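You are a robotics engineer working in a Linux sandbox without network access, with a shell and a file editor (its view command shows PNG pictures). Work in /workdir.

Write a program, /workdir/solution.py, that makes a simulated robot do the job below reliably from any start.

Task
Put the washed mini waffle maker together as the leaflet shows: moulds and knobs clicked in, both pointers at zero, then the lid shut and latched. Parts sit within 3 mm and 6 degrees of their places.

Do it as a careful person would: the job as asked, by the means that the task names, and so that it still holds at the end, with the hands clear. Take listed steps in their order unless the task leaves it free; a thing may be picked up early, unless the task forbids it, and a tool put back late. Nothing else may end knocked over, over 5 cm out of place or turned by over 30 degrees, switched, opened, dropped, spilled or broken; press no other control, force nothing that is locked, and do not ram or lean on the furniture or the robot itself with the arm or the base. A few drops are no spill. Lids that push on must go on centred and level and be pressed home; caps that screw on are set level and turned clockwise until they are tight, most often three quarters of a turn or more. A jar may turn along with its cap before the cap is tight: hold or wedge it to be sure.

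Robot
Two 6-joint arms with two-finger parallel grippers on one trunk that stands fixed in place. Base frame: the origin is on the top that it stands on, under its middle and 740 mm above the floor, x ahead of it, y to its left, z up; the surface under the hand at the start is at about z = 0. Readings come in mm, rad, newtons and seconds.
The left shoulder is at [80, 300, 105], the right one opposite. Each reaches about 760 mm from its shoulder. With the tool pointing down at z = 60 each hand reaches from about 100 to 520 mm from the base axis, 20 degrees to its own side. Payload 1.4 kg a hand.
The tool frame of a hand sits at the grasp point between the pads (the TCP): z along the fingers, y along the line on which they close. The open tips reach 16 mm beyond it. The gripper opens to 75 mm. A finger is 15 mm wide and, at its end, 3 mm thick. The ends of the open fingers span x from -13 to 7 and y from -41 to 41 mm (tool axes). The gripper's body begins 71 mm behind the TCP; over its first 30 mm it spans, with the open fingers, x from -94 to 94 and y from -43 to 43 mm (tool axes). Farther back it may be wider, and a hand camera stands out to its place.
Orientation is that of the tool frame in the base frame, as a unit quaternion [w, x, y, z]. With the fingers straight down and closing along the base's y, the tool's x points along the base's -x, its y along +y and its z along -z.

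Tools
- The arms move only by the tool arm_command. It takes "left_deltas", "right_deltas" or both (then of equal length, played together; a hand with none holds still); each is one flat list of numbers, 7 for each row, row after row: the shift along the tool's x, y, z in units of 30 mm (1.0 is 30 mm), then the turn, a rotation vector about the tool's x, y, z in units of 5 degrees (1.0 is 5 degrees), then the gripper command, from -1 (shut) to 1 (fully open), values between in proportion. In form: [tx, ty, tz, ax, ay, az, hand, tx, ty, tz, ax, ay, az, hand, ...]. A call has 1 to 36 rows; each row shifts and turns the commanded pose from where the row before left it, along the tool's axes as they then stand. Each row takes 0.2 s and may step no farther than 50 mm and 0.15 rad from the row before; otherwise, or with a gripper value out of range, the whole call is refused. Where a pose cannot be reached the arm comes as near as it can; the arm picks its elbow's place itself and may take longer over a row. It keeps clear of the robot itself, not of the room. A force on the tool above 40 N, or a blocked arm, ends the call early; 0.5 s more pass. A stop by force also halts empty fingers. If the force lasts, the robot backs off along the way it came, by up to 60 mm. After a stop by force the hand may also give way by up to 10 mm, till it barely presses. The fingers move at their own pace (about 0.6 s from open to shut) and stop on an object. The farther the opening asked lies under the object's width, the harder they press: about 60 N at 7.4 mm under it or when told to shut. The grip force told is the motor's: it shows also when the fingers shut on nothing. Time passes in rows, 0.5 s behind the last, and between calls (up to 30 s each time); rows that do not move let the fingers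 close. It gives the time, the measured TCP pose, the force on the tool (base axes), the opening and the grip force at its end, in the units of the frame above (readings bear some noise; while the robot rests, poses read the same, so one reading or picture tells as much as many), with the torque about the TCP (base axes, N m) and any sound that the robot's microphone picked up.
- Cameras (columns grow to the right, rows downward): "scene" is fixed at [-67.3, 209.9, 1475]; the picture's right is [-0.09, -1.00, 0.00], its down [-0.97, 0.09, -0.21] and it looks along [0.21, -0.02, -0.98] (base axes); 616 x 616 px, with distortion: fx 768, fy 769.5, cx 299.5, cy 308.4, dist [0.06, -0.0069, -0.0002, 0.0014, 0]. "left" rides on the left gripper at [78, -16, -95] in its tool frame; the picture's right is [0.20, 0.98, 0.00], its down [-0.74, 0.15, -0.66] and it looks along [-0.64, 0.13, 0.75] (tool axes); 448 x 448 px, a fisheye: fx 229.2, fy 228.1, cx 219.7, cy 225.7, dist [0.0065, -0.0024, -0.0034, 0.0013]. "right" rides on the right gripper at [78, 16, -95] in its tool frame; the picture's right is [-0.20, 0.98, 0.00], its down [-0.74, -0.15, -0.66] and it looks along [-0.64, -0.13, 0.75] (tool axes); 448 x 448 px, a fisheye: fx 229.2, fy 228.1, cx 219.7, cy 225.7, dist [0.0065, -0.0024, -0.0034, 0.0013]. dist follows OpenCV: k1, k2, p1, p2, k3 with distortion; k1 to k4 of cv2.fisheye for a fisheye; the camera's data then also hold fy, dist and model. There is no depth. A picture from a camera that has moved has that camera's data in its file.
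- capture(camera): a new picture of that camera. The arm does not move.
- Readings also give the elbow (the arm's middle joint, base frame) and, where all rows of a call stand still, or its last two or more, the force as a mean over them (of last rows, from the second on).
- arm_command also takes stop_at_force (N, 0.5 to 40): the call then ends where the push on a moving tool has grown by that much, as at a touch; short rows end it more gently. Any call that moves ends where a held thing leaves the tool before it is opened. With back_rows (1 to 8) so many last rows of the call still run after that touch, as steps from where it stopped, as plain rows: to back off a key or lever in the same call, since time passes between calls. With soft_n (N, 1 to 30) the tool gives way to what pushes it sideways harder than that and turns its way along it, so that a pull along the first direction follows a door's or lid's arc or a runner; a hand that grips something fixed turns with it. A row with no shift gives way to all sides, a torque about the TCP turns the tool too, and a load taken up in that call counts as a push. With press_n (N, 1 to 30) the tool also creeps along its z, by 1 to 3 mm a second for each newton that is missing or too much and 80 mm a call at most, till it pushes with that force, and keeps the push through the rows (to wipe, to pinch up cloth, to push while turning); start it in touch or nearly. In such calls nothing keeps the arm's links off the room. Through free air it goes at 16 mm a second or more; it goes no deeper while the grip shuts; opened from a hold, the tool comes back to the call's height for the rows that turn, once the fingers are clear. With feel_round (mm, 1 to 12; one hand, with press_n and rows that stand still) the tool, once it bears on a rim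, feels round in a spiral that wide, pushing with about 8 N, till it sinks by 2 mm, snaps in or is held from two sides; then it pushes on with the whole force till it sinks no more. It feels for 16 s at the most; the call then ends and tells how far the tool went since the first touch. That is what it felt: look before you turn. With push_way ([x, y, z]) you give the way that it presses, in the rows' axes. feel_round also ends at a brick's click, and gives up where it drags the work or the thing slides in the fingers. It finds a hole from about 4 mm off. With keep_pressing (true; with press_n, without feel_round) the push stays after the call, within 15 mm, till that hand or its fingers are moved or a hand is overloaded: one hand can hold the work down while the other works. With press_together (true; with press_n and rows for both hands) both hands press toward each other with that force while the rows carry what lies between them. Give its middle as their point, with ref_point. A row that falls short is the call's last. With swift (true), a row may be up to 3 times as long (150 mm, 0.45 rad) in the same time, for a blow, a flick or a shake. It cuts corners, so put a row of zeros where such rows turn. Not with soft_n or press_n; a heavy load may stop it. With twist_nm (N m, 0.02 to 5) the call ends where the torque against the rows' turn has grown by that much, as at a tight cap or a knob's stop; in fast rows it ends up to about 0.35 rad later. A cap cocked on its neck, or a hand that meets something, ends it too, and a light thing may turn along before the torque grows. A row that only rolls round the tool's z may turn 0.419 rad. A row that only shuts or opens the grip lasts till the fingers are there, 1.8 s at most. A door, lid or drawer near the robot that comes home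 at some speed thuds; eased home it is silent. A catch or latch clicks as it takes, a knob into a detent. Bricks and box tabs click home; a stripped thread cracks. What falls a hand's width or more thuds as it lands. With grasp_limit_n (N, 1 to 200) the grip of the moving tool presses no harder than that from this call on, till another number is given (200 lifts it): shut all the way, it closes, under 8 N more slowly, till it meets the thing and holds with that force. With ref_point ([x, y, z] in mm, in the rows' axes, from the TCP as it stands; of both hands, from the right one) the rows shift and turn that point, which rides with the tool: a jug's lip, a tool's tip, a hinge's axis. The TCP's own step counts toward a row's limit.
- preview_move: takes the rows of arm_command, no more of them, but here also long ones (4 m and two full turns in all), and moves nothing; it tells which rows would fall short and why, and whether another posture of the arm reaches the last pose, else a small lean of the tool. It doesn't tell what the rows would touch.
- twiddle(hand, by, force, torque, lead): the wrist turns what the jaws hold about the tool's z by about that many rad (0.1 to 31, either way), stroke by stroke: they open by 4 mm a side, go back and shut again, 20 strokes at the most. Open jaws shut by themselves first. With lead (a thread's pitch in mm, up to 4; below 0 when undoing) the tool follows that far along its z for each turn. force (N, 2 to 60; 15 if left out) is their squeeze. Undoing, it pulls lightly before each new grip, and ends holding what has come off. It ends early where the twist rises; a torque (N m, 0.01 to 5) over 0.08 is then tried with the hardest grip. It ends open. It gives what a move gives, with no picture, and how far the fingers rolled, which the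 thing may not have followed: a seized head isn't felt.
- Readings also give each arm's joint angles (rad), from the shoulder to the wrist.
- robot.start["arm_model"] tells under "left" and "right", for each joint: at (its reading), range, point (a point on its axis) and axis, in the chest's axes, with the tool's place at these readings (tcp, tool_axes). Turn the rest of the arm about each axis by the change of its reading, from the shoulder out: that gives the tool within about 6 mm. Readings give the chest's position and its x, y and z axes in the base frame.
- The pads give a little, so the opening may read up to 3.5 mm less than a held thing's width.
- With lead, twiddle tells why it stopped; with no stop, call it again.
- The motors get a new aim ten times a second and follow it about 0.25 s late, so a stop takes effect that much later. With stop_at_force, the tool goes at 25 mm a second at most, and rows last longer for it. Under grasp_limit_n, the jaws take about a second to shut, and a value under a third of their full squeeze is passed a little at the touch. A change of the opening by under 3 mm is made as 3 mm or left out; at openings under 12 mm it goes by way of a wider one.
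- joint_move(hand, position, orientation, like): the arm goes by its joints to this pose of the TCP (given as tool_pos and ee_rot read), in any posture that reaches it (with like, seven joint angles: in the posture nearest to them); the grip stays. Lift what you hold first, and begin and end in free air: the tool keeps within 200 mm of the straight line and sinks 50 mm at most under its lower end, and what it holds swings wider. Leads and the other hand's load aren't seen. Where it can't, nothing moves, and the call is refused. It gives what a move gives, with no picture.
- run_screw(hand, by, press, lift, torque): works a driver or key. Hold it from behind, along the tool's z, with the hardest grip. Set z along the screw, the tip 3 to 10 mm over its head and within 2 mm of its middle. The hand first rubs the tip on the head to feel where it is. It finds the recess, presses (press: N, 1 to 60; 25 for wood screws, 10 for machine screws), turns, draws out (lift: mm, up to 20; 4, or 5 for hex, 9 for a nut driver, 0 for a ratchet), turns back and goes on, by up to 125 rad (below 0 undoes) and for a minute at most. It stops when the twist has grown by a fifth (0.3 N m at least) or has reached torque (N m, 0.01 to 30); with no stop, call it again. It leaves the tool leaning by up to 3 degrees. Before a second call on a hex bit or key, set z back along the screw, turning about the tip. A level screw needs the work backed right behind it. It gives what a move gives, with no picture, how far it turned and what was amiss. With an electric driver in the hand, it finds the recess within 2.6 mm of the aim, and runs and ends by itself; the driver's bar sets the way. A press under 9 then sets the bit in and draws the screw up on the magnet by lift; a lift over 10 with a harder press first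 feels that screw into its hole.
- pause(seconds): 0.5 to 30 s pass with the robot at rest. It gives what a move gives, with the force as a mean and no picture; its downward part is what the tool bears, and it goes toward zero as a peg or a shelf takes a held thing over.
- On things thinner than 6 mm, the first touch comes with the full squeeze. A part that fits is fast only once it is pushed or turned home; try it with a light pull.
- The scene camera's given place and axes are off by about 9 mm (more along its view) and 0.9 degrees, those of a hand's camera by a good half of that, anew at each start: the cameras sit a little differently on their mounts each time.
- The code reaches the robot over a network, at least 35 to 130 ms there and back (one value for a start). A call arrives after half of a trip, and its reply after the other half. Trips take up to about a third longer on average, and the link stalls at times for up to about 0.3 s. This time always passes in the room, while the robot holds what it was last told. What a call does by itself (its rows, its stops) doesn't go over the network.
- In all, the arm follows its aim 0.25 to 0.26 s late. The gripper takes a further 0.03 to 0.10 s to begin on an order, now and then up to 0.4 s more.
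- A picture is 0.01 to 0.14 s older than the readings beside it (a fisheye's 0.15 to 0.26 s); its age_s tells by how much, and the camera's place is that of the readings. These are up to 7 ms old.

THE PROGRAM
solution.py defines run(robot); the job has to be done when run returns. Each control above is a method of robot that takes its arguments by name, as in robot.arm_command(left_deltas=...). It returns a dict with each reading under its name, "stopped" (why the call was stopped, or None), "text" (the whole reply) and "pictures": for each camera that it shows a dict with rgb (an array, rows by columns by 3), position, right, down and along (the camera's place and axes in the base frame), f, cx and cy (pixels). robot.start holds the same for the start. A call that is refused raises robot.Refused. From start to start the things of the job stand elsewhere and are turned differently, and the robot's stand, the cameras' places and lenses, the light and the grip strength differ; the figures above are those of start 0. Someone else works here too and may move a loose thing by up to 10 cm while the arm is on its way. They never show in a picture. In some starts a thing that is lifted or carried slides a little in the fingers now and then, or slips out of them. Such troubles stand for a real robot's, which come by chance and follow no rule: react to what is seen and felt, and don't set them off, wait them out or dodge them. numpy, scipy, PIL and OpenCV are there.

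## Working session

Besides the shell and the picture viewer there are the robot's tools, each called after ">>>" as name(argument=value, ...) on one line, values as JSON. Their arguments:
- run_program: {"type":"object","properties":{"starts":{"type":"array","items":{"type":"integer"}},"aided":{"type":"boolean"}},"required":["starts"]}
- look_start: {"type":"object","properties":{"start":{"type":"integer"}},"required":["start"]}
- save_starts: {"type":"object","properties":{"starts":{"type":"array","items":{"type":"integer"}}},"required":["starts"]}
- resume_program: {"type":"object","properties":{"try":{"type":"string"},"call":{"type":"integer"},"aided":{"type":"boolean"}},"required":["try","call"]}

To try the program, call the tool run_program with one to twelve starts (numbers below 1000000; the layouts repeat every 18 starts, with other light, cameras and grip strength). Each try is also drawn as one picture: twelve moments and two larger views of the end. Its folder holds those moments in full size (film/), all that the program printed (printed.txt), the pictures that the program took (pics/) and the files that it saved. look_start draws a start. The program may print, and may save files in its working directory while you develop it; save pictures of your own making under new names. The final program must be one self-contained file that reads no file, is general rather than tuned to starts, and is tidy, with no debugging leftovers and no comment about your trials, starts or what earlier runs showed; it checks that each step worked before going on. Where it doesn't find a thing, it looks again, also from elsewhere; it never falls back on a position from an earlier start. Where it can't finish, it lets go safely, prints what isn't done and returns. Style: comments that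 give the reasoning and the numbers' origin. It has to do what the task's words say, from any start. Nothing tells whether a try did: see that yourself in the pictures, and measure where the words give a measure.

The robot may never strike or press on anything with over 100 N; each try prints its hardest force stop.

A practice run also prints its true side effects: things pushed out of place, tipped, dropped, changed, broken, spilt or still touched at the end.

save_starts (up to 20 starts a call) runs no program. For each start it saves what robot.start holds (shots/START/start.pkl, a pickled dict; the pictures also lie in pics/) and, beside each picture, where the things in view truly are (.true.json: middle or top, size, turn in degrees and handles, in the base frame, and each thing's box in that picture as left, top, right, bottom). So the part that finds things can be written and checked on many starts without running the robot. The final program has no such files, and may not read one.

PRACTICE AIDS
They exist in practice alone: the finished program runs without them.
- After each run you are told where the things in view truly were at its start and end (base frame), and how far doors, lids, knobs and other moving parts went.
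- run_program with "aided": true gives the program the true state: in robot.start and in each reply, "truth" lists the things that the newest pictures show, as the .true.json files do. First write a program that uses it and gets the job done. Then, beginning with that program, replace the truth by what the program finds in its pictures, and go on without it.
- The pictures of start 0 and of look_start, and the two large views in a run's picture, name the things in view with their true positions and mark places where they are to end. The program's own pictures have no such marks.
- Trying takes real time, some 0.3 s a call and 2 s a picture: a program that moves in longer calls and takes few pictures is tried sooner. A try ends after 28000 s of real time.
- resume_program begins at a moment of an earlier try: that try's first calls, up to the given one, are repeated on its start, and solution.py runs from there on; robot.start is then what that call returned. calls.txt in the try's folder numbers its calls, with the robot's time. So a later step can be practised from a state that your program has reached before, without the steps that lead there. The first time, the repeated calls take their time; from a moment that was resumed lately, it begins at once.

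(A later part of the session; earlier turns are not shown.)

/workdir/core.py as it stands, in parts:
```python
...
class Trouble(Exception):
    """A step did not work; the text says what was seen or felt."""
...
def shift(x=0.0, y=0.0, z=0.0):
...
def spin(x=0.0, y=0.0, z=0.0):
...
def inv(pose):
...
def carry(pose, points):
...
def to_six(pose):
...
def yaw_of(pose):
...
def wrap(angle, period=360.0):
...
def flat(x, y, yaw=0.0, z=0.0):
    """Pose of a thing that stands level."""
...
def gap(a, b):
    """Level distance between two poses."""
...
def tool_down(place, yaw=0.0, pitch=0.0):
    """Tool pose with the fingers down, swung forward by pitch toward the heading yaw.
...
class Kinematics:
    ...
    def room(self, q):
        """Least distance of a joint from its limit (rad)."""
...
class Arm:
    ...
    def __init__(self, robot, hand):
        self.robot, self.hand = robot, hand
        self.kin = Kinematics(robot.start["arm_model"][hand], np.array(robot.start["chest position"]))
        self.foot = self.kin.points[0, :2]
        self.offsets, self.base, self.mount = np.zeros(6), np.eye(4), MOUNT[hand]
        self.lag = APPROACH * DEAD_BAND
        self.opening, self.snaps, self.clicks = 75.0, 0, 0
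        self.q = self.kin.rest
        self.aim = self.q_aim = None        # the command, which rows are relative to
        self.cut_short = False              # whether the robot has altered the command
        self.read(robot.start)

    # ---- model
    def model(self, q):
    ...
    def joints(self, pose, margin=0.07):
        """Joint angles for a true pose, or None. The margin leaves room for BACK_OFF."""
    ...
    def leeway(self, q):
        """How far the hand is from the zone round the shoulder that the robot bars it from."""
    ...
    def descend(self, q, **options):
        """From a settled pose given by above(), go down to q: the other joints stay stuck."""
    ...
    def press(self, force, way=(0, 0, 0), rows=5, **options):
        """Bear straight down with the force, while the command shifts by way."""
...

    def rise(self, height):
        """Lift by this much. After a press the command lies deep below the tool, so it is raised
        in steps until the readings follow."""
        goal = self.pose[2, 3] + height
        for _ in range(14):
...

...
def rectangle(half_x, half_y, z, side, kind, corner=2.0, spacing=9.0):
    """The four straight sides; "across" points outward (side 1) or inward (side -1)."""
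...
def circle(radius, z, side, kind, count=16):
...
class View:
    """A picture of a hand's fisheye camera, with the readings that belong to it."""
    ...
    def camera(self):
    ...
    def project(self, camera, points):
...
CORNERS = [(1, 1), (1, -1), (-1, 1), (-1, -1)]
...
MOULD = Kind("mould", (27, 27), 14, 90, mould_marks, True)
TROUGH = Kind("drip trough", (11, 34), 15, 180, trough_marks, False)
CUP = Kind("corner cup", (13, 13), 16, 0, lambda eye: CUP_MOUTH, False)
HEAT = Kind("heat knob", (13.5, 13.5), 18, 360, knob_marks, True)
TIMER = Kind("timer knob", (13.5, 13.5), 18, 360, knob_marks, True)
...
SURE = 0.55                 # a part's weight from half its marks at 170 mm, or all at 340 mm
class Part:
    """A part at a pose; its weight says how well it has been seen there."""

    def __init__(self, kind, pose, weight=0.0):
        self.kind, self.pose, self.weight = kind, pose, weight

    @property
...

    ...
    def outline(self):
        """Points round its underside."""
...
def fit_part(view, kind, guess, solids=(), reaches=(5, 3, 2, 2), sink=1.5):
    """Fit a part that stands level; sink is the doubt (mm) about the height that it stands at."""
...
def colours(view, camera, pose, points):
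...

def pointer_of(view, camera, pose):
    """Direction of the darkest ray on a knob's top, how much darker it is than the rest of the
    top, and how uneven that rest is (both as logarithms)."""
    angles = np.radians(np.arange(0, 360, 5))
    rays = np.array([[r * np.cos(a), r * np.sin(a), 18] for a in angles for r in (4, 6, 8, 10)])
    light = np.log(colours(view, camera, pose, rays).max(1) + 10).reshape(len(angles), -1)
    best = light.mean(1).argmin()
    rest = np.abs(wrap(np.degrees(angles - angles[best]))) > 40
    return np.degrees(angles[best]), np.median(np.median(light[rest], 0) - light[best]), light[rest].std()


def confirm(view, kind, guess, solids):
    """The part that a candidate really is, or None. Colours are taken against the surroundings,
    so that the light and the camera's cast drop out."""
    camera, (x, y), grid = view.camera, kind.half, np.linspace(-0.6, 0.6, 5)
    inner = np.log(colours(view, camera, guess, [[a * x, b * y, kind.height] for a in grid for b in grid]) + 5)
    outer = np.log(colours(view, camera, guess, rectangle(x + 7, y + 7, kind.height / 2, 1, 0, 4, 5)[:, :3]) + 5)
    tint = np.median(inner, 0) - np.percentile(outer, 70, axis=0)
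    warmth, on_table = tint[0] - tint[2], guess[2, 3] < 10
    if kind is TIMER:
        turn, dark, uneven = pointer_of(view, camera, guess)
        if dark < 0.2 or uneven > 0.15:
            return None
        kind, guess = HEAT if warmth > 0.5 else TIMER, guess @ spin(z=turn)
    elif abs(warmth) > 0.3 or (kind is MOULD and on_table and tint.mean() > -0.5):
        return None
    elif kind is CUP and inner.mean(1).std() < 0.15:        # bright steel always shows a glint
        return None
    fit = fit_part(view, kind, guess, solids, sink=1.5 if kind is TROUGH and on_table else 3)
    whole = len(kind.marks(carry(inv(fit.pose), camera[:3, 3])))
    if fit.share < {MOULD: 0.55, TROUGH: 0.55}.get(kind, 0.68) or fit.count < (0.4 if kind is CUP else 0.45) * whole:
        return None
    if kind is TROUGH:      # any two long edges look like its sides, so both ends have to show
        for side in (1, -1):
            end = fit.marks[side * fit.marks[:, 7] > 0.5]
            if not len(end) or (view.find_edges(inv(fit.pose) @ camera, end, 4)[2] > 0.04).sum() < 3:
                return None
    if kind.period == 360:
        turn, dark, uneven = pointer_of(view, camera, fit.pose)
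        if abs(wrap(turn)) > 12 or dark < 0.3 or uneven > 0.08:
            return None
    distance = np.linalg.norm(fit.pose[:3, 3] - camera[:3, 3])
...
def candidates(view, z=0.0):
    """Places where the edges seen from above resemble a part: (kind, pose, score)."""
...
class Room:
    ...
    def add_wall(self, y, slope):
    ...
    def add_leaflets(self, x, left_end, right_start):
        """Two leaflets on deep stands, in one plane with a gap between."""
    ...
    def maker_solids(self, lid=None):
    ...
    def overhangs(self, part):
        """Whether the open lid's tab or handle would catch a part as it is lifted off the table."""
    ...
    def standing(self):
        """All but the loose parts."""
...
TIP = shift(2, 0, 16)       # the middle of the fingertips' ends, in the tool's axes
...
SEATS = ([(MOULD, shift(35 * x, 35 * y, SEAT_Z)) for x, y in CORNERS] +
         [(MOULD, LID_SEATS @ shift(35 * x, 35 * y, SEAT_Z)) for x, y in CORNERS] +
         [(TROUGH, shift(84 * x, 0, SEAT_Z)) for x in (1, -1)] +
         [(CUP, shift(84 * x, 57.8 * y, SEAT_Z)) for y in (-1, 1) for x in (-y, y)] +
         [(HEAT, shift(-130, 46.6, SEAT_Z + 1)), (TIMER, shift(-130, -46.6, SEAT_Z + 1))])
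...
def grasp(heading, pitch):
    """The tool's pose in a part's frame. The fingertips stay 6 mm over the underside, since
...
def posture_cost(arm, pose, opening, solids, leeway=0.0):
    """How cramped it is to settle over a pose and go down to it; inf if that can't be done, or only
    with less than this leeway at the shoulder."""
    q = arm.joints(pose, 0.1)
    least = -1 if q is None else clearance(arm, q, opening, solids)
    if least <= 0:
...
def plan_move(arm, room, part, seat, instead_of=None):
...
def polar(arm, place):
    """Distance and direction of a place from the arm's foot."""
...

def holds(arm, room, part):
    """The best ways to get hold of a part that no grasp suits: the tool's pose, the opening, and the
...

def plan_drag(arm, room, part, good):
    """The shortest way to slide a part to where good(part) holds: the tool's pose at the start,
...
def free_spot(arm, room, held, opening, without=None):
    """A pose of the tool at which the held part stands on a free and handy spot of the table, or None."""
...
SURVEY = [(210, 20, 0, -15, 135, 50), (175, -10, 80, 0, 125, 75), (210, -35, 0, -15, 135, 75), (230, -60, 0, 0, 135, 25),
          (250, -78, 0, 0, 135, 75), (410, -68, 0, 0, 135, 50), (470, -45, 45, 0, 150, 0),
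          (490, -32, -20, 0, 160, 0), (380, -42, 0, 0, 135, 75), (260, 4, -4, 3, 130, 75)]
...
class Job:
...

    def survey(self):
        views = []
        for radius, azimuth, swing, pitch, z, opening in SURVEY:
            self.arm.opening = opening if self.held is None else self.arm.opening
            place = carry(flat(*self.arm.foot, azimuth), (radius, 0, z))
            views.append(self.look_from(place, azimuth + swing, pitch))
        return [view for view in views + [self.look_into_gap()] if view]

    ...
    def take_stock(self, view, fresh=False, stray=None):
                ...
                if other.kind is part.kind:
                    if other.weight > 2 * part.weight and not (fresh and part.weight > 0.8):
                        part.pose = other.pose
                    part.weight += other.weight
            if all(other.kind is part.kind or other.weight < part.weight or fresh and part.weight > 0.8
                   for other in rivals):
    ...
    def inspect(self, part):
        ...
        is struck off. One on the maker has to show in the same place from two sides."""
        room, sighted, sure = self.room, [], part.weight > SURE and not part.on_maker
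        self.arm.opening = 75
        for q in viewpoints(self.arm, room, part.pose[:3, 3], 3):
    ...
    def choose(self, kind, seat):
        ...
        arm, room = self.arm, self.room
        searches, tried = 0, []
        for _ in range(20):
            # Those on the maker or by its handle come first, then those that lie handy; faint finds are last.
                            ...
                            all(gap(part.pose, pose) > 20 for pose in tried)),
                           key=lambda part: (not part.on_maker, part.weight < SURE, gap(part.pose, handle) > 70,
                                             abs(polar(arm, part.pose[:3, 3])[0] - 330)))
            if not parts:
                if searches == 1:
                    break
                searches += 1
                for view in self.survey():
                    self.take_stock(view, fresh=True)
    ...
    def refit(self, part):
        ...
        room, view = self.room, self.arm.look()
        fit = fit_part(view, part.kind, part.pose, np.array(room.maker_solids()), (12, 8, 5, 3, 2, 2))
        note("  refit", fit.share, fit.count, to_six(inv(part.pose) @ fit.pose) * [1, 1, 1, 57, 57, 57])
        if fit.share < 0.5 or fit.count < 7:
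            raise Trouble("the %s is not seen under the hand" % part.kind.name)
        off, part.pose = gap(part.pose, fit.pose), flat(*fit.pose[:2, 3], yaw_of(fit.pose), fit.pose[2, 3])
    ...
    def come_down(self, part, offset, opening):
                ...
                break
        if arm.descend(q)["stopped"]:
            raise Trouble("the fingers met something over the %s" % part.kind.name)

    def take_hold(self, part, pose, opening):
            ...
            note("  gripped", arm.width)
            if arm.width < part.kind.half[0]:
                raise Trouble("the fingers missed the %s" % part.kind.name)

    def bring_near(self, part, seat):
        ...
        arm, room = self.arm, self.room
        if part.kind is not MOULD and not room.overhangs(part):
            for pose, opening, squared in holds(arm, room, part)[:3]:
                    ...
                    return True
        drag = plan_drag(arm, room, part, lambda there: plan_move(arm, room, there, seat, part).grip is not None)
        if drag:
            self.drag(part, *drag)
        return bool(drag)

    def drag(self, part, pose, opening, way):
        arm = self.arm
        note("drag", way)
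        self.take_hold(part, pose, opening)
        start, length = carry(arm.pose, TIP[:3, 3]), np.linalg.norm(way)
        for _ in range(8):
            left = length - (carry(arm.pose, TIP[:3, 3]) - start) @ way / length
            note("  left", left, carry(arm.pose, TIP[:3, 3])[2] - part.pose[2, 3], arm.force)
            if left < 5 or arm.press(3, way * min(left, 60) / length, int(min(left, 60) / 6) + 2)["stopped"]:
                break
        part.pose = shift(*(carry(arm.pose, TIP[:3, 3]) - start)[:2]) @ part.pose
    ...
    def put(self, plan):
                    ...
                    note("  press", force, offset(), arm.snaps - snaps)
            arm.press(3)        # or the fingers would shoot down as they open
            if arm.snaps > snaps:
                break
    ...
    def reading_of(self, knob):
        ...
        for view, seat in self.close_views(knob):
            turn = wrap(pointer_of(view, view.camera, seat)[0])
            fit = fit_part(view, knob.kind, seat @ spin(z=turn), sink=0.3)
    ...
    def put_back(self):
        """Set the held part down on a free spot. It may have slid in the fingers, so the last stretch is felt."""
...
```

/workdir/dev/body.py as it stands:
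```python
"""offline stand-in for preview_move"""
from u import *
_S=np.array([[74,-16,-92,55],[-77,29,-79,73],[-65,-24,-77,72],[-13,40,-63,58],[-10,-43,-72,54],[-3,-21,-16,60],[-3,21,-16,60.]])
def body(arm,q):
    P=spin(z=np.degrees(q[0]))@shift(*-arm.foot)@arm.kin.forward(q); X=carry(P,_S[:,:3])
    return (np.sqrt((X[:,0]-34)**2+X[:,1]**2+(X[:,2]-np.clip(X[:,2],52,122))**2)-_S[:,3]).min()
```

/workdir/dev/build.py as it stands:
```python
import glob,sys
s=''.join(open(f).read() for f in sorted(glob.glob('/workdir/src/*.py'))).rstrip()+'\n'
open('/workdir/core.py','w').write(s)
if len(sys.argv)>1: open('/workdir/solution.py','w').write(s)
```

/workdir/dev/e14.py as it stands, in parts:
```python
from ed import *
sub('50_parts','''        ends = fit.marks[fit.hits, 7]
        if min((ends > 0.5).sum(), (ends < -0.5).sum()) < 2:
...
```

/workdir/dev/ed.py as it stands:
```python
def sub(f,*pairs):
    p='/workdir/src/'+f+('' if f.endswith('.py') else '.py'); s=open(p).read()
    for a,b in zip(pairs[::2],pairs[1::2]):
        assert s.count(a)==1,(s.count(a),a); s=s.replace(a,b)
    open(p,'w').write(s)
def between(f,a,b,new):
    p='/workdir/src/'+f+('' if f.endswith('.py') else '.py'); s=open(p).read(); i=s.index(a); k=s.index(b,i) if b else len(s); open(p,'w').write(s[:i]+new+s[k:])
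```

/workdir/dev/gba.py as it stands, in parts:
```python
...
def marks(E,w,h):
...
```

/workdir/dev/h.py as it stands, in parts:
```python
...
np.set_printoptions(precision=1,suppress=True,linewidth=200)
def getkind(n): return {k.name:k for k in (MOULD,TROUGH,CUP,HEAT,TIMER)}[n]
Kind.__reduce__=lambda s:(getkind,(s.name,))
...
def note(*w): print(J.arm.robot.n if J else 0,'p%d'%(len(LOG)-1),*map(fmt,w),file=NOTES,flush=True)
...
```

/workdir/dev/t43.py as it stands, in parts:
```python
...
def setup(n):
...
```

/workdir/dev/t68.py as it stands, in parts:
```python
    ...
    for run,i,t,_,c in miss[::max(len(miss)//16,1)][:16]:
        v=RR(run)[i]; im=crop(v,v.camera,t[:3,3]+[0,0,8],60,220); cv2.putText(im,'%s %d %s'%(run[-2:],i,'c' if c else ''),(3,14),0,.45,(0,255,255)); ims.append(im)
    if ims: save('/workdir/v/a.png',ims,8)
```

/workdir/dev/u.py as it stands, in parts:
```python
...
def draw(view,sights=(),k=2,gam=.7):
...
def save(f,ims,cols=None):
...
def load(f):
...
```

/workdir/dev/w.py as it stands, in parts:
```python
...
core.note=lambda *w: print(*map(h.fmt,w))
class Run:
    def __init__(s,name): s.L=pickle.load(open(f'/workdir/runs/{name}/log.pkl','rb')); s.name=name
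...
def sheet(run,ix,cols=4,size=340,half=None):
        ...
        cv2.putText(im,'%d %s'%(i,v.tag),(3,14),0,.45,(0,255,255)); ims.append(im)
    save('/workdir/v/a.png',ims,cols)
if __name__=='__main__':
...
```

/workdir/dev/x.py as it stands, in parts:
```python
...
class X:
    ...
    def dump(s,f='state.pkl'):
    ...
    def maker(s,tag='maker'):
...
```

```bash
cd /workdir/dev && cp /tmp/knobs.pkl /workdir/dev/knobs.pkl && cat > t79.py <<'EOF'
from w import *
import multiprocessing as mp,re,copy
core.note=lambda *a:None
D=pickle.load(open('/workdir/dev/knobs.pkl','rb'))
def views(run):
    R=Run(run); first=int([l for l in open(f'/workdir/runs/{run}/notes.txt') if '(heat' in l or '(time' in l][0].split()[1][1:]); j0=R[first+1].job
    for i in sorted({d[1] for d in D if d[0]==run}):
        v=R[i]; j=v.job
        if i<=first: q,w=v.q,v.width; v=View(j0.arm,R.L[i][1]); v.q,v.width=q,w; j=j0
        yield v,j,[d for d in D if d[0]==run and d[1]==i]
def rays(v,pose):
    a=np.radians(np.arange(0,360,5)); P=np.array([[r*np.cos(t),r*np.sin(t),18] for t in a for r in (4,6,8,10)])
    L=np.log(colours(v,v.camera,pose,P).max(1)+10).reshape(72,-1)
    side=np.minimum(np.roll(L,8,0),np.roll(L,-8,0)); dark=np.sort(side-L,1)[:,:3].mean(1); b=dark.argmax()
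    rest=np.abs(wrap(np.degrees(a-a[b])))>40
    rough=np.abs(L-(np.roll(L,4,0)+np.roll(L,-4,0))/2)[np.abs(wrap(np.degrees(a-a[b])))>60].mean()
    return np.degrees(a[b]),dark[b],L[rest].std(),rough
def work(run):
    out=[]
    for v,j,ds in views(run):
        S=j.room.standing(); cam=v.camera
        for _,i,lab,p,s in ds:
            t,d,u,r=rays(v,p)
            if not lab and (d<0.12 or r>0.15): continue
            c=np.log(colours(v,cam,p,circle(11.5,17.5,1,0,24)[:,:3])+5); o=np.log(colours(v,cam,p,rectangle(20.5,20.5,9,1,0,4,5)[:,:3])+5)
            tint=c-np.percentile(o,70,axis=0); w=np.percentile(tint[:,0]-tint[:,2],[20,50,80])
            old=confirm(v,TIMER,p,S)
            f=fit_part(v,HEAT,p@spin(z=t),S,sink=3)
            vb=copy.copy(v); vb.gray=v.rgb[...,1].astype(np.float32); fg=fit_part(vb,HEAT,p@spin(z=t),S,sink=3)
            vb=copy.copy(v); vb.gray=v.rgb[...,2].astype(np.float32); fb=fit_part(vb,HEAT,p@spin(z=t),S,sink=3)
            t2,d2,u2,r2=rays(v,f.pose); whole=len(HEAT.marks(carry(inv(f.pose),cam[:3,3])))
            out.append(dict(run=run,i=i,lab=lab,s=s,d=d,u=u,r=r,w=w,old=old and old.kind.name[:4],share=f.share,n=f.count/whole,sg=fg.share,sb=fb.share,t2=wrap(t2),d2=d2,u2=u2,r2=r2,dist=np.linalg.norm(p[:3,3]-cam[:3,3]),p=f.pose,vis=len(f.marks)/whole if f.count else 0))
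    return out
if __name__=='__main__':
    O=sum(mp.Pool(2).map(work,sorted({d[0] for d in D})),[]); pickle.dump(O,open('/tmp/kf.pkl','wb')); np.set_printoptions(precision=2)
    for lab in('heat','time',None):
        X=[o for o in O if o['lab']==lab and (not lab or o['vis']>.8)]; import collections
        print(lab,len(X),collections.Counter(o['old'] for o in X))
        for k in('s','d','r','share','sg','sb','d2','u2','r2'): print('  ',k,np.percentile([o[k] for o in X],[2,10,50,90,98]))
        print('   w',np.percentile([o['w'] for o in X],[1,10,50,90,99],axis=0).T.round(2).tolist())
EOF
time python t79.py
```

```text
heat 268 Counter({'heat': 157, None: 110, 'time': 1})
   s [0.39 0.5  0.68 0.73 0.74]
   d [0.02 0.09 0.52 0.78 1.  ]
   r [0.   0.   0.01 0.04 0.06]
   share [0.3  0.37 0.81 0.95 0.96]
   sg [0.3  0.38 0.81 0.93 0.97]
   sb [0.34 0.43 0.81 0.93 0.97]
   d2 [0.02 0.08 0.66 0.91 1.1 ]
   u2 [0.01 0.01 0.03 0.22 0.31]
   r2 [0.   0.   0.01 0.04 0.06]
   w [[0.01, 0.1, 0.36, 0.85, 1.16], [0.36, 0.53, 0.88, 1.27, 1.46], [0.7, 0.84, 1.16, 1.69, 2.05]]
time 271 Counter({'time': 157, None: 114})
   s [0.33 0.4  0.53 0.67 0.74]
   d [0.02 0.06 0.71 1.14 1.45]
   r [0.   0.   0.01 0.04 0.06]
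   share [0.3  0.38 0.8  0.95 1.  ]
   sg [0.3  0.38 0.8  0.95 1.  ]
   sb [0.3  0.39 0.83 0.95 1.  ]
   d2 [0.01 0.08 0.9  1.32 1.48]
   u2 [0.   0.01 0.02 0.22 0.3 ]
   r2 [0.   0.   0.01 0.04 0.06]
   w [[-0.15, -0.08, -0.03, -0.0, 0.08], [-0.06, -0.04, -0.01, 0.08, 0.14], [-0.03, -0.01, 0.0, 0.13, 0.18]]
None 3956 Counter({None: 3956})
   s [0.3  0.32 0.38 0.57 0.78]
   d [0.12 0.13 0.2  0.37 0.51]
   r [0.02 0.05 0.09 0.13 0.15]
   share [0.24 0.32 0.44 0.55 0.63]
   sg [0.24 0.32 0.44 0.55 0.63]
   sb [0.26 0.33 0.44 0.56 0.64]
   d2 [0.02 0.08 0.19 0.37 0.51]
   u2 [0.09 0.13 0.22 0.49 0.67]
   r2 [0.02 0.05 0.08 0.13 0.15]
   w [[-0.23, -0.09, -0.0, 0.07, 0.18], [-0.08, -0.02, 0.05, 0.15, 0.37], [-0.02, 0.01, 0.11, 0.3, 0.84]]
real	1m0.967s
user	1m50.550s
sys	0m1.142s
```

```bash
cd /workdir/dev && cat > t80.py <<'EOF'
import pickle,numpy as np,collections
O=pickle.load(open('/tmp/kf.pkl','rb'))
ref={}
for o in O:
    if o['old'] and o['lab']: ref.setdefault((o['run'],o['lab']),[]).append(o['p'][:2,3])
ref={k:np.median(v,0) for k,v in ref.items()}
V={(o['run'],o['i'],o['lab']) for o in O if o['lab'] and o['vis']>.8 and o['dist']<230}
def ev(name,f):
    A=[o for o in O if f(o)]; hit={(o['run'],o['i'],o['lab']) for o in A}
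    err=[np.linalg.norm(o['p'][:2,3]-ref[o['run'],o['lab']]) for o in A if o['lab']]
    print(name,[ '%d/%d'%(sum(v in hit for v in V if v[2]==l),sum(v[2]==l for v in V)) for l in('heat','time')],'fp',sum(not o['lab'] for o in A),'err>7',sum(e>7 for e in err))
    return A
ev('old',lambda o:o['old'])
for sh in(.68,.55,.45):
  for r in(.025,.035,.05):
    A=ev((sh,r),lambda o:o['d']>.2 and o['share']>sh and o['n']>.4 and o['d2']>.3 and o['r2']<r and abs(o['t2'])<=12)
A=ev('x',lambda o:o['d']>.2 and o['share']>.5 and o['n']>.4 and o['d2']>.3 and o['r2']<.035 and abs(o['t2'])<=12)
for l in('heat','time'): print(l,np.percentile([o['w'] for o in A if o['lab']==l],[0,1,50,99,100],axis=0).T.round(2).tolist())
hit={(o['run'],o['i'],o['lab']) for o in A}
for v in sorted(V-hit)[:60:3]:
    o=max([o for o in O if (o['run'],o['i'],o['lab'])==v],key=lambda o:o['s']); print(v[0][2:],v[1:],' '.join('%s %.2f'%(k,o[k]) for k in('s','d','share','d2','r2','dist')),'%.0f'%np.linalg.norm(o['p'][:2,3]-ref[o['run'],o['lab']]))
EOF
python t80.py
```

```text
old ['71/102', '65/99'] fp 0 err>7 0
(0.68, 0.025) ['78/102', '78/99'] fp 1 err>7 0
(0.68, 0.035) ['79/102', '81/99'] fp 1 err>7 0
(0.68, 0.05) ['79/102', '83/99'] fp 2 err>7 0
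(0.55, 0.025) ['85/102', '82/99'] fp 2 err>7 0
(0.55, 0.035) ['86/102', '85/99'] fp 2 err>7 0
(0.55, 0.05) ['86/102', '87/99'] fp 5 err>7 0
(0.45, 0.025) ['87/102', '86/99'] fp 3 err>7 0
(0.45, 0.035) ['88/102', '89/99'] fp 5 err>7 0
(0.45, 0.05) ['88/102', '91/99'] fp 13 err>7 0
x ['87/102', '88/99'] fp 3 err>7 0
heat [[-0.07, 0.04, 0.38, 1.16, 1.21], [0.33, 0.51, 0.93, 1.47, 1.62], [0.7, 0.71, 1.2, 1.9, 2.05]]
time [[-0.17, -0.14, -0.03, 0.07, 0.09], [-0.07, -0.06, -0.01, 0.14, 0.15], [-0.05, -0.03, -0.0, 0.16, 0.17]]
7_start54 (1, 'time') s 0.44 d 0.16 share 0.50 d2 0.23 r2 0.03 dist 224.55 7
7_start65 (1, 'heat') s 0.68 d 0.12 share 0.56 d2 0.36 r2 0.01 dist 215.88 3
7_start68 (20, 'heat') s 0.62 d 0.18 share 0.53 d2 0.47 r2 0.03 dist 170.22 5
7_start69 (83, 'heat') s 0.66 d 0.21 share 0.50 d2 0.55 r2 0.01 dist 155.63 4
8_start65 (64, 'time') s 0.63 d 1.37 share 0.50 d2 1.32 r2 0.10 dist 161.16 11
9_start72 (41, 'time') s 0.32 d 0.13 share 0.44 d2 0.87 r2 0.00 dist 229.72 1
9_start72 (95, 'time') s 0.46 d 0.51 share 0.49 d2 0.96 r2 0.01 dist 179.27 0
9_start78 (27, 'heat') s 0.64 d 0.37 share 0.34 d2 0.79 r2 0.01 dist 168.28 3
9_start86 (1, 'heat') s 0.69 d 0.05 share 0.50 d2 0.27 r2 0.01 dist 220.22 5
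```

```bash
cd /workdir && grep -B3 -E "TROUBLE (the arm does|the mould is not|the drip trough is not)" runs/039_start83/notes.txt | cut -c1-130; grep -B4 -A4 -E "TROUBLE the arm does" runs/039_start78/notes.txt | cut -c1-130;  grep -B3 -A3 -E "TROUBLE the (fingers closed|mould has)" runs/039_start74/notes.txt | cut -c1-130
```

```text
225 p51 drag [-114.7    8.     0. ]
225 p51 hold mould [634.  102.5] 0 [ 17.6 -35.1 139. ]
229 p52   refit 0.67 79 [-1.6 -1.   3.9 -0.2  0.   0.7]
229 p52 TROUBLE the arm does not reach (628, 102, 28)
--
262 p56   hint mould 0.15 17 2.15
264 p57 mould [ -34.5 -218.3] from [514.  110.4] cost 7.48 pitch 20.00
266 p58   refit 0.12 16 [ 2.1 -3.6 -1.1  0.1  0.1  1.3]
266 p58 TROUBLE the mould is not seen under the hand
--
274 p60   hint mould 0.16 18 2.99
276 p61 mould [ -34.5 -218.3] from [514.  110.4] cost 7.48 pitch 20.00
279 p62   refit 0.22 29 [ 2.3 -3.7  0.2  0.  -0.  -4.7]
279 p62 TROUBLE the mould is not seen under the hand
285 p63   hint mould 0.17 22 0.50
287 p64 mould [ -34.5 -218.3] from [514.  110.4] cost 7.48 pitch 20.00
289 p65   refit 0.15 19 [ 3.8 -0.9 -0.6  0.   0.  -5.5]
289 p65 TROUBLE the mould is not seen under the hand
--
349 p78   hint drip trough 0.78 28 2.62
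349 p78 drip trough [-84.   0.] from [207.9 416.1] cost 14.35 pitch 20.00
351 p79   refit 0.47 24 [-2.4 -1.1 -0.8  0.  -0.1  7.3]
351 p79 TROUBLE the drip trough is not seen under the hand
357 p80 drip trough [-84.   0.] from [207.6 415.7] cost 12.38 pitch 20.00
360 p81   refit 0.47 24 [-1.8 -0.7 -1.9  0.  -0.   5. ]
360 p81 TROUBLE the drip trough is not seen under the hand
247 p53   refit 0.71 36 [ 1.8 -1.   0.2 -0.   0.1  0.5]
250 p53   gripped 67.50 [-0.6 -0.3  1.1  0.4 -0.5 -0. ]
254 p54   held 0.86 38 4 [ 0.8 -0.   0.8  0.1 -1.3 -0.8]
254 p54   maker 0.88 342 [ 3.4  0.7  1.6 -0.1 -0.3 -0.1] [0.1 0.1 0.2]
254 p54 TROUBLE the arm does not reach (479, 499, 64)
256 p54 set down at [329.4 168.7]
262 p54   set [ 3.1 -1.9 -0.3]
269 p55   hint drip trough 0.65 33 0.46
269 p55 drip trough [84.  0.] from [330.  168.5] cost 4.83 pitch 10.00
65 p19   press 25 [-3.3  0.4 -1.8  0.7  5.8 -0.4] 0
66 p19   press 30 [-3.4 -0.3 -3.4  0.6  5.8 -0.4] 0
74 p20   held 0.81 81 2 [-0.3  0.4 -0.4  0.2 -7.2 -0. ]
74 p20 TROUBLE the mould has shifted in the fingers
76 p20 set down at [252.2   3.4]
81 p20   set [ 1.2 -0.8  5.2]
89 p21 mould [35. 35.] from [249.8   2.7] cost 13.84 pitch 20.00
--
203 p41 mould [  35.5 -218.3] from [462.9 -45. ] cost 9.32 pitch 20.00
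205 p42   refit 0.85 110 [ 0.7 -0.1  0.4 -0.1  0.   0. ]
208 p42   gripped 0.00 [ 0.8 -1.   7.6  0.   0.3 -0.1]
208 p42 TROUBLE the fingers closed to 0.0 mm on the mould
214 p43 mould [  35.5 -218.3] from [464.  -38.5] cost 9.17 pitch 20.00
216 p44   refit 0.87 113 [ 0.8  0.   0.3 -0.1  0.1 -0.1]
221 p44   gripped 53.00 [-1.1  0.2  2.7  0.3  0.2  0.1]
```

```bash
cd /workdir/dev && cat > t76.py <<'EOF'
from w import *
ims=[]
def show(spec,size=330,cols=4):
  for run,ix in spec:
    R=Run(run)
    for i in ix:
        v=R[i]; im=np.ascontiguousarray(draw(v,k=1))
        for p in v.job.room.loose:
            for u in v.project(v.camera,p.outline()+[0,0,p.kind.height]): cv2.circle(im,(int(u[0]),int(u[1])),1,(0,255,0) if p.weight>SURE else (0,0,255),-1)
        im=cv2.resize(im,(size,size)); cv2.putText(im,'%s %d %s'%(run[-2:],i,v.tag),(3,14),0,.45,(0,255,255)); ims.append(im)
  save('/workdir/v/a.png',ims,cols)
if __name__=='__main__': show([(a.split(':')[0],map(int,a.split(':')[1].split(','))) for a in sys.argv[1:]])
EOF
python t76.py 039_start83:56,57,58,78,79 039_start74:41,42,20
```

```text
(no output)
```

View /workdir/v/a.png

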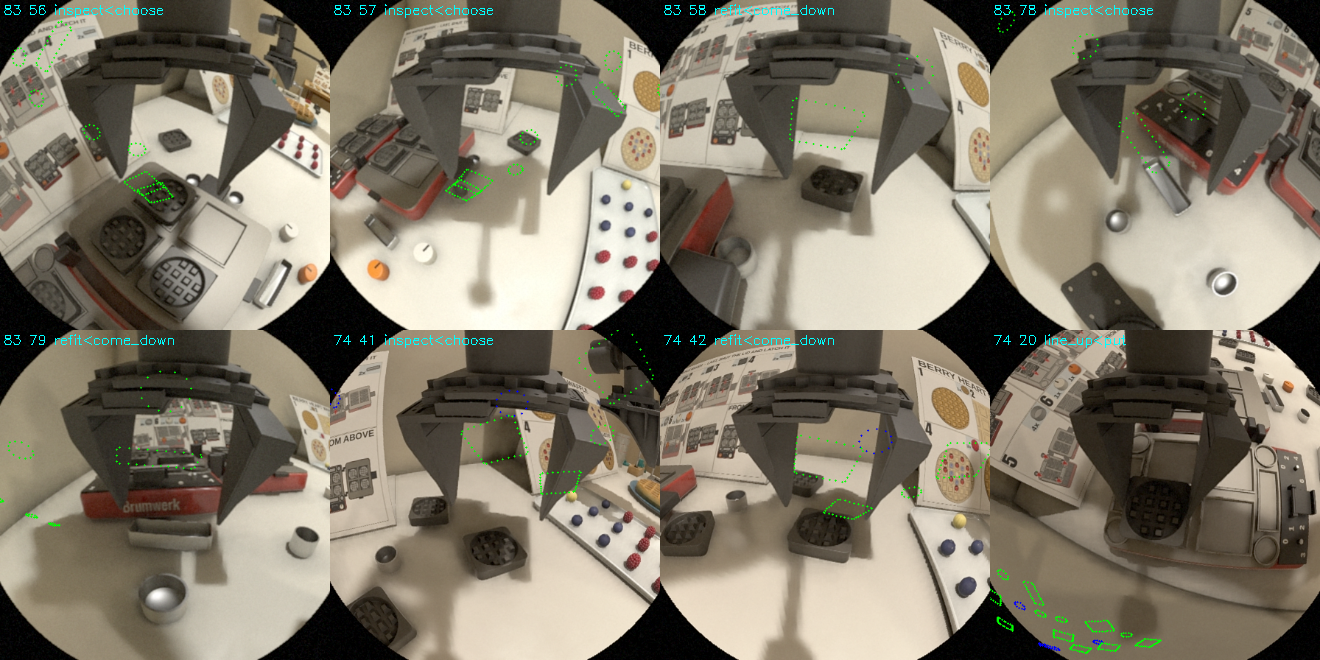

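```bash
cd /workdir && cat > /tmp/e3.py <<'EOF'
import sys; sys.path.insert(0,'/workdir/dev')
from ed import *
between('50_parts','def pointer_of(','def confirm(','''def pointer_of(view, camera, pose):
    """Direction of the darkest ray on a knob's top, how much darker it is than the rays 40 degrees to
    its sides, and how rough the rest of the top is (both as logarithms). Glare and the edges of
    shadows are too soft to count as rough."""
    angles = np.arange(0, 360, 5)
    rays = np.array([[r * np.cos(a), r * np.sin(a), 18] for a in np.radians(angles) for r in (4, 6, 8, 10)])
    light = np.log(colours(view, camera, pose, rays).max(1) + 10).reshape(len(angles), -1)
    dark = np.sort(np.minimum(np.roll(light, 8, 0), np.roll(light, -8, 0)) - light, 1)[:, :3].mean(1)
    rough = np.abs(light - (np.roll(light, 4, 0) + np.roll(light, -4, 0)) / 2)
    best = angles[dark.argmax()]
    return wrap(best), dark.max(), rough[np.abs(wrap(angles - best)) > 60].mean()


''')
between('50_parts','''    inner = np.log(colours(view''','''    if kind is TROUGH:      # any''','''    outer = np.log(colours(view, camera, guess, rectangle(x + 7, y + 7, kind.height / 2, 1, 0, 4, 5)[:, :3]) + 5)

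    def tints(points):
        return np.log(colours(view, camera, guess, points) + 5) - np.percentile(outer, 70, axis=0)

    on_table = guess[2, 3] < 10
    if kind is TIMER:
        turn, dark, rough = pointer_of(view, camera, guess)
        if dark < 0.12 or rough > 0.08:
            return None
        # Glare whitens the middle of the top; its edge is over 0.7 redder than blue if orange, under 0.2 if white.
        warmth = np.percentile(tints(circle(11.5, 17.5, 1, 0, 24)[:, :3]) @ [1, 0, -1], 80)
        kind, guess = HEAT if warmth > 0.4 else TIMER, guess @ spin(z=turn)
    else:
        inner = tints([[a * x, b * y, kind.height] for a in grid for b in grid])
        tint = np.median(inner, 0)
        if abs(tint[0] - tint[2]) > 0.3 or (kind is MOULD and on_table and tint.mean() > -0.5):
            return None
        if kind is CUP and inner.mean(1).std() < 0.15:      # bright steel always shows a glint
            return None
    fit = fit_part(view, kind, guess, solids, sink=1.5 if kind is TROUGH and on_table else 3)
    whole = len(kind.marks(carry(inv(fit.pose), camera[:3, 3])))
    if fit.share < (0.68 if kind is CUP else 0.55) or fit.count < (0.4 if kind.round else 0.45) * whole:
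        return None
''')
sub('50_parts','''        turn, dark, uneven = pointer_of(view, camera, fit.pose)
        if abs(wrap(turn)) > 12 or dark < 0.3 or uneven > 0.08:''','''        turn, dark, rough = pointer_of(view, camera, fit.pose)
        if abs(turn) > 12 or dark < 0.3 or rough > 0.035:''',
'''its weight says how well it has been seen there."""''','''its weight says how well it has been seen there, its peak how well at the best."""''',
'''        self.kind, self.pose, self.weight = kind, pose, weight
''','''        self.kind, self.pose, self.weight, self.peak = kind, pose, weight, weight
''')
sub('20_arm','''        self.cut_short = False              # whether the robot has altered the command
''','''        self.cut_short = False              # whether the robot has altered the command
        self.snags = []                     # poses at which the fingers did not get down to a part or missed it
''','''    def rise(self, height):''','''    def ease_off(self):
        """Take a hard push off the tool, or the fingers would shoot down as they open."""
        for _ in range(3):
            self.press(3)
            note("    eased", self.force)
            if self.force[2] < 14:      # the joints' friction alone reads up to that
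                break

    def rise(self, height):''')
sub('70_plan','''    q = arm.joints(pose, 0.1)
    least = -1''','''    if any(gap(pose, snag) < 12 and np.linalg.norm(to_six(inv(snag) @ pose)[3:]) < 0.35 for snag in arm.snags):
        return np.inf
    q = arm.joints(pose, 0.1)
    least = -1''')
between('70_plan','def holds(','def plan_drag(','''def pokes(part, azimuth):
    """Ways to put the shut fingertips into a hollow part: cost and the tool's pose. In a trough or a
    cup they go 10 mm deep, where they are as wide as its mouth."""
    spots, z, leans = {MOULD: ([(0, 0)] + [(10 * x, 10 * y) for x, y in CORNERS], 10, range(-36, 55, 6)),
                       TROUGH: ([(0, 0), (0, 20), (0, -20)], 6, range(-24, 25, 6)),
                       CUP: ([(0, 0)], 7, range(-24, 25, 6))}.get(part.kind, ((), 0, ()))
    for (x, y), lean, roll in itertools.product(spots, leans, (0, 45, -45, 90, -90)):
        yield abs(lean) + 15 * bool(y), tool_down(carry(part.pose, (x, y, z)), azimuth, lean) @ spin(z=roll) @ inv(TIP)


def pinches(part):
    """Ways to pinch a small part on the table: cost, the tool's pose, the opening, and the part's pose
    once the pads have squared it. A trough may be pinched askew and off its middle, as long as the
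    pads, 24 mm wide, stay short of its end: on a corner they would squeeze it out."""
    kind = part.kind
    spots = ([(0, heading, 0) for heading in range(0, 360, 15)] if kind.round else
             [(side * (20 - abs(askew) / 2), heading, askew)
              for side, heading, askew in itertools.product((0, 1, -1), (90, 270), range(-32, 33, 8))])
    for (y, heading, askew), pitch, tilt in itertools.product(spots, range(-36, 43, 6), (0, 10, -10)):
        opening = 2 * kind.half[0] / np.cos(np.radians(askew)) + 24 * abs(np.tan(np.radians(askew))) + 12
        higher = max(opening / 2 * abs(np.sin(np.radians(tilt))) - 3, -1.5)     # for the lower finger's sake
        spot = part.pose @ shift(0, y) @ spin(z=askew)
        yield (abs(pitch) + abs(askew) + 2 * abs(tilt) + abs(y) / 3,
               spot @ shift(z=higher) @ spin(z=heading) @ spin(x=tilt) @ grasp(0, pitch), opening, spot @ shift(0, -y))


def holds(arm, room, part, to_lift=False):
    """The best ways to get hold of a part that no grasp suits: the tool's pose, the opening, and the
    part's pose once it is held. Since the part needn't fit a seat, the hand may lean far."""
    options = [] if to_lift else [(cost, pose, 0, part.pose) for cost, pose in pokes(part, polar(arm, part.pose[:3, 3])[1])]
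    if part.kind is not MOULD:
        options += [(cost + 30, *rest) for cost, *rest in pinches(part)]
    solids, good = room.solids(without=part), []
    for cost, pose, opening, squared in sorted(options, key=lambda option: option[0]):
        if len(good) > 25 and cost > good[0][0]:
            break
        cost += posture_cost(arm, pose, opening, solids)
        good = sorted(good + [(cost, pose, opening, squared)] * int(cost < np.inf), key=lambda hold: hold[0])
    return [hold[1:] for hold in good[:25]]


''')
sub('80_job','''    def survey(self):
        views = []
        for radius, azimuth, swing, pitch, z, opening in SURVEY:
''','''    def survey(self, aside=0):
        """Views of the whole bench; aside turns the hand, which changes its shadows and the glare."""
        views = []
        for radius, azimuth, swing, pitch, z, opening in SURVEY:
''','''azimuth + swing, pitch))
        return [view''','''azimuth + swing + aside, pitch))
        return [view''','''                    if other.weight > 2 * part.weight and not (fresh and part.weight > 0.8):
                        part.pose = other.pose
                    part.weight += other.weight
''','''                    agree = part.weight < 0.8 and gap(part.pose, other.pose) < 8
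                    if other.weight > 2 * part.weight and (agree or not fresh):
                        part.pose = other.pose
                    part.weight += other.weight
                    part.peak = max(part.weight, other.peak)
''','''part.weight > SURE and not part.on_maker
        self.arm''','''part.peak > SURE and not part.on_maker
        self.arm''','''key=lambda part: (not part.on_maker, part.weight < SURE, gap(part.pose, handle) > 70,
                                             abs(''','''key=lambda part: (not part.on_maker, part.weight < SURE, part.peak < SURE,
                                             gap(part.pose, handle) > 70, abs(''','''                if searches == 1:
                    break
                searches += 1
                for view in self.survey():''','''                if not searches:
                    break
                for view in self.survey(searches.pop(0)):''','''        searches, tried = 0, []
        for _ in range(20):''','''        searches, tried = [0, -45, 45], []
        for _ in range(30):''','''        fit = fit_part(view, part.kind, part.pose, np.array(room.maker_solids()), (12, 8, 5, 3, 2, 2))
''','''        solids = np.array(room.maker_solids())
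        fit = fit_part(view, part.kind, part.pose, solids, (12, 8, 5, 3, 2, 2))
        if fit.share < 0.6:
            near = [pose for kind, pose, _ in candidates(view, part.pose[2, 3]) if kind is part.kind and gap(pose, part.pose) < 25]
            fit = max([fit] + [fit_part(view, part.kind, guess, solids)
                               for guess in [fit.pose] + [flat(*pose[:2, 3], yaw_of(part.pose), pose[2, 3]) for pose in near]],
                      key=lambda fit: fit.count)
''','''        if fit.share < 0.5 or fit.count < 7:
            raise Trouble("the %s is not seen under''','''        if fit.share < (0.42 if part.kind is TROUGH else 0.5) or fit.count < 7:
            raise Trouble("the %s is not seen under''',
'''        if arm.descend(q)["stopped"]:
            raise Trouble("the fingers met something over the %s" % part.kind.name)
''','''        if arm.descend(q)["stopped"] or arm.pose[2, 3] > arm.model(q)[2, 3] + (5.5 if opening else 8):
            arm.snags.append(arm.model(q))
            raise Trouble("the fingers met something over the %s" % part.kind.name)
''','''            if arm.width < part.kind.half[0]:
                raise Trouble("the fingers missed''','''            if arm.width < part.kind.half[0]:
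                arm.snags.append(pose)
                raise Trouble("the fingers missed''','''            arm.press(3)        # or the fingers would shoot down as they open
''','''            arm.ease_off()
''','''turn = wrap(pointer_of(view, view.camera, seat)[0])''','''turn = pointer_of(view, view.camera, seat)[0]''')
between('80_job','''        if part.kind is not MOULD and not room.overhangs(part):''','''    def drag(self''','''        drag = plan_drag(arm, room, part, lambda there: plan_move(arm, room, there, seat, part).grip is not None)
        if drag:
            self.drag(part, *drag)
            return True
        for pose, opening, squared in [] if room.overhangs(part) else holds(arm, room, part, to_lift=True)[:3]:
            held = Part(part.kind, inv(pose) @ squared)
            if free_spot(arm, room, held, 2 * part.kind.half[0] + 12) is not None:
                self.take_hold(part, pose, opening)
                self.held, self.gripped = held, held.pose
                room.loose.remove(part)
                self.put_back()
                return True
        return False

''')
EOF
python /tmp/e3.py && python dev/build.py && python dev/lint.py; cat dev/t62.py | head -30
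```

```text
undefined set() set() unused set() set() {'reply'}
from t43 import *
def work(n):
    arm,room=setup(n); out='%d: '%n
    room.wall=room.maker[1,3]+158; room.fixed=room.fixed[:3]; room.add_wall(room.wall,0); room.add_leaflets(room.maker[0,3]+150,100,-120)
    for kind,seat in SEATS[:8]:
        handle=room.maker@shift(y=-295); tried=[]; done=False
        for _ in range(8):
            parts=sorted((p for p in room.loose if p.kind is kind and p not in tried),key=lambda p:(gap(p.pose,handle)>70,abs(polar(arm,p.pose[:3,3])[0]-330)))
            if not parts: break
            p=next((p for p in parts if plan_move(arm,room,p,seat,p).grip is not None),parts[0])
            pl=plan_move(arm,room,p,seat,p)
            if pl.grip is not None: room.loose.remove(p); room.seated.append(Part(kind,pl.goal)); done=True; break
            good=lambda t: plan_move(arm,room,t,seat,p).grip is not None
            d=plan_drag(arm,room,p,good); r=polar(arm,p.pose[:3,3])[0]
            if d is None: out+='r%.0f %s NONE; '%(r,p.pose[:2,3].round()); tried.append(p)
            else: out+='r%.0f drag %.0f lean %.0f; '%(r,np.linalg.norm(d[2]),np.degrees(np.arccos(-d[0][2,2]))); p.pose=shift(*d[2])@p.pose
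        if not done: out+='FAIL '; break
    return out
if __name__=='__main__':
    for o in mp.Pool(2).map(work,range(18)): print(o)
```

```bash
cd /workdir/dev && sed -i 's/^class Run:/_Part=core.Part; core.Part.peak=1.0; core.Arm.snags=[]\nclass Run:/' w.py && sed -i "s/^def getkind/Part.peak=1.0; Arm.snags=[]\ndef getkind/" h.py && cat t43.py | head -20 && cat > t81.py <<'EOF'
from t43 import *
def work(n):
    arm,room=setup(n); out='%d: '%n; t0=time.time()
    room.wall=room.maker[1,3]+158; room.fixed=room.fixed[:3]; room.add_wall(room.wall,0); room.add_leaflets(room.maker[0,3]+150,100,-120)
    room.loose=[p for p in room.loose if p.kind is not MOULD]; room.seated=[Part(k,s) for k,s in SEATS[:8]]
    for kind,seat in SEATS[8:]:
        handle=room.maker@shift(y=-295); tried=[]; done=False
        for _ in range(6):
            parts=sorted((p for p in room.loose if p.kind is kind and p not in tried),key=lambda p:(gap(p.pose,handle)>70,abs(polar(arm,p.pose[:3,3])[0]-330)))
            if not parts: out+='(no %s) '%kind.name[:4]; done=True; break
            p=next((p for p in parts if plan_move(arm,room,p,seat,p).grip is not None),parts[0])
            pl=plan_move(arm,room,p,seat,p)
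            if pl.grip is not None: room.loose.remove(p); room.seated.append(Part(kind,pl.goal)); done=True; break
            d=plan_drag(arm,room,p,lambda t: plan_move(arm,room,t,seat,p).grip is not None); r=polar(arm,p.pose[:3,3])[0]
            if d is None:
                H=[] if room.overhangs(p) else holds(arm,room,p,True)
                s=H and free_spot(arm,room,Part(kind,inv(H[0][0])@H[0][2]),38)
                if H and s is not None: out+='%s r%.0f LIFT; '%(kind.name[:4],r); p.pose=s@inv(H[0][0])@H[0][2]
                else: out+='%s r%.0f NONE; '%(kind.name[:4],r); tried.append(p)
            else: out+='%s r%.0f drag %.0f op %.0f lean %.0f; '%(kind.name[:4],r,np.linalg.norm(d[2]),d[1],np.degrees(np.arccos(-d[0][2,2]))); p.pose=shift(*d[2])@p.pose
        if not done: out+='FAIL '; break
    return out+' t%.0f'%(time.time()-t0)
if __name__=='__main__':
    import time
    for o in mp.Pool(2).map(work,range(18)): print(o)
EOF
sed -i '1a import time' t81.py; time python t81.py
```

```text
from lay import *
from body import body
import multiprocessing as mp
CALLS=[0]
def setup(n):
    M,P=layout(n); st=pickle.load(open(f'/workdir/shots/{n}/start.pkl','rb')); arm=Arm(Fake(st),'left')
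    room=Room(arm.foot); room.maker=M; room.add_wall(M[1,3]+135,0); room.add_leaflets(M[0,3]+150,100,-120); room.loose=P; room.rightmost=min(p.pose[1,3] for p in P)
    return arm,room
def work(n):
    arm,room=setup(n); out='%d: '%n; P=list(room.loose)
    for p in P:
        r=polar(arm,p.pose[:3,3])[0]
        if r>170 and not room.overhangs(p): continue
        seat=[s for k,s in SEATS if k is p.kind][-1 if p.kind is not CUP else 0]
        order=[MOULD,TROUGH,CUP,HEAT,TIMER]; t=time.time(); CALLS[0]=0
        room.loose=[o for o in P if order.index(o.kind)>=order.index(p.kind)]
        pl=plan_move(arm,room,p,seat,p)
        if pl.grip is not None: out+='%s r%.0f cost %.0f (%d); '%(p.kind.name[:4],r,pl.cost,CALLS[0]); continue
        d=plan_drag(arm,room,p,lambda t: plan_move(arm,room,t,seat,p).grip is not None)
        out+='%s r%.0f %s (%d %.0fs); '%(p.kind.name[:4],r,'NONE' if d is None else 'DRAG lean %.0f op %.0f way %s'%(np.degrees(np.arccos(-d[0][2,2])),d[1],d[2][:2].round()),CALLS[0],time.time()-t)
0: drip r97 drag 65 op 0 lean 24; (no time)  t14
1: drip r125 drag 40 op 0 lean 18; (no time)  t9
2: drip r110 drag 65 op 0 lean 24; (no time)  t11
3: drip r118 drag 65 op 0 lean 24; corn r334 drag 40 op 0 lean 0; (no time)  t13
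4: (no time)  t8
5: drip r116 drag 65 op 0 lean 24; corn r400 drag 40 op 0 lean 6; (no time)  t10
6: drip r87 NONE; (no drip) (no time)  t17
7: (no time)  t8
8: (no time)  t9
9: drip r98 drag 115 op 34 lean 26; (no time)  t14
10: drip r110 drag 65 op 0 lean 12; (no time)  t9
11: corn r333 drag 40 op 0 lean 0; (no time)  t9
12: drip r100 drag 65 op 0 lean 12; (no time)  t11
13: (no time)  t9
14: (no time)  t10
15: (no corn) heat r107 drag 65 op 39 lean 12;  t11
16: (no time)  t10
17: (no time)  t8
real	1m37.012s
user	3m10.859s
sys	0m0.135s
```

```bash
cd /workdir/dev && cat > t82.py <<'EOF'
from w import *
core.note=lambda *a:None
R=Run('039_start78'); v=R[61]; j=v.job; arm,room=j.arm,j.room; print('foot',arm.foot)
p=[p for p in room.loose if p.kind is TROUGH and p.pose[0,3]<150][0]; print(p.pose[:2,3],yaw_of(p.pose),polar(arm,p.pose[:3,3]),[(o.kind.name[:4],o.pose[:2,3].round().tolist()) for o in room.loose if o.weight>SURE])
S=room.solids(without=p); az=polar(arm,p.pose[:3,3])[1]; out=[]
for y,lean,roll,sw in itertools.product((0,24,-24),range(-48,49,6),range(-135,136,15),(0,30,-30)):
    pose=tool_down(carry(p.pose,(0,y,6)),az+sw,lean)@spin(z=roll)@inv(TIP); c=posture_cost(arm,pose,0,S)
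    if c<np.inf: out.append((round(c),y,lean,roll,sw,round(arm.leeway(arm.joints(pose)))))
print(len(out),sorted(out)[:25]); print(sorted(out,key=lambda o:abs(o[2]))[:10])
print(len(holds(arm,room,p)),len(holds(arm,room,p,True)))
EOF
python t82.py
```

```text
foot [ 59.9 300.2]
[131.77 316.52] 2.621809818456315 (np.float64(73.70281581005146), np.float64(12.790445005746626)) [('time', [263.0, 156.0]), ('corn', [472.0, 200.0]), ('heat', [215.0, 194.0]), ('drip', [132.0, 317.0]), ('corn', [212.0, 331.0]), ('corn', [244.0, 247.0]), ('corn', [149.0, 206.0])]
26 [(81, 24, -30, -30, 0, 18), (81, 24, -30, -15, 30, 15), (85, 24, -24, -15, 30, 12), (86, 24, -36, -60, -30, 15), (88, 24, -30, -45, 0, 13), (90, 24, -42, -90, 30, 11), (90, 24, -30, -60, -30, 13), (93, 24, -48, -90, 30, 14), (94, 24, -30, -30, 30, 11), (95, 24, -24, -45, 0, 10), (98, 24, -48, -105, 30, 15), (98, 24, -42, -75, -30, 13), (101, 24, -36, 60, 30, 11), (105, 24, -24, -60, -30, 11), (106, 24, -48, -105, 0, 12), (107, 24, -42, -90, 0, 10), (107, 24, -36, -75, -30, 11), (108, 24, -36, -60, 30, 9), (108, 24, -30, -60, 0, 9), (108, 24, -24, -30, 30, 8), (110, 24, -42, -105, 0, 9), (113, 24, -36, -75, 0, 9), (113, 24, -30, -45, 30, 8), (114, -24, -30, -30, -30, 9), (118, 24, -24, -30, 0, 14)]
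[(105, 24, -24, -60, -30, 11), (95, 24, -24, -45, 0, 10), (118, 24, -24, -30, 0, 14), (108, 24, -24, -30, 30, 8), (85, 24, -24, -15, 30, 12), (120, 24, -30, -75, -30, 9), (108, 24, -30, -60, 0, 9), (90, 24, -30, -60, -30, 13), (88, 24, -30, -45, 0, 13), (113, 24, -30, -45, 30, 8)]
1 0
```

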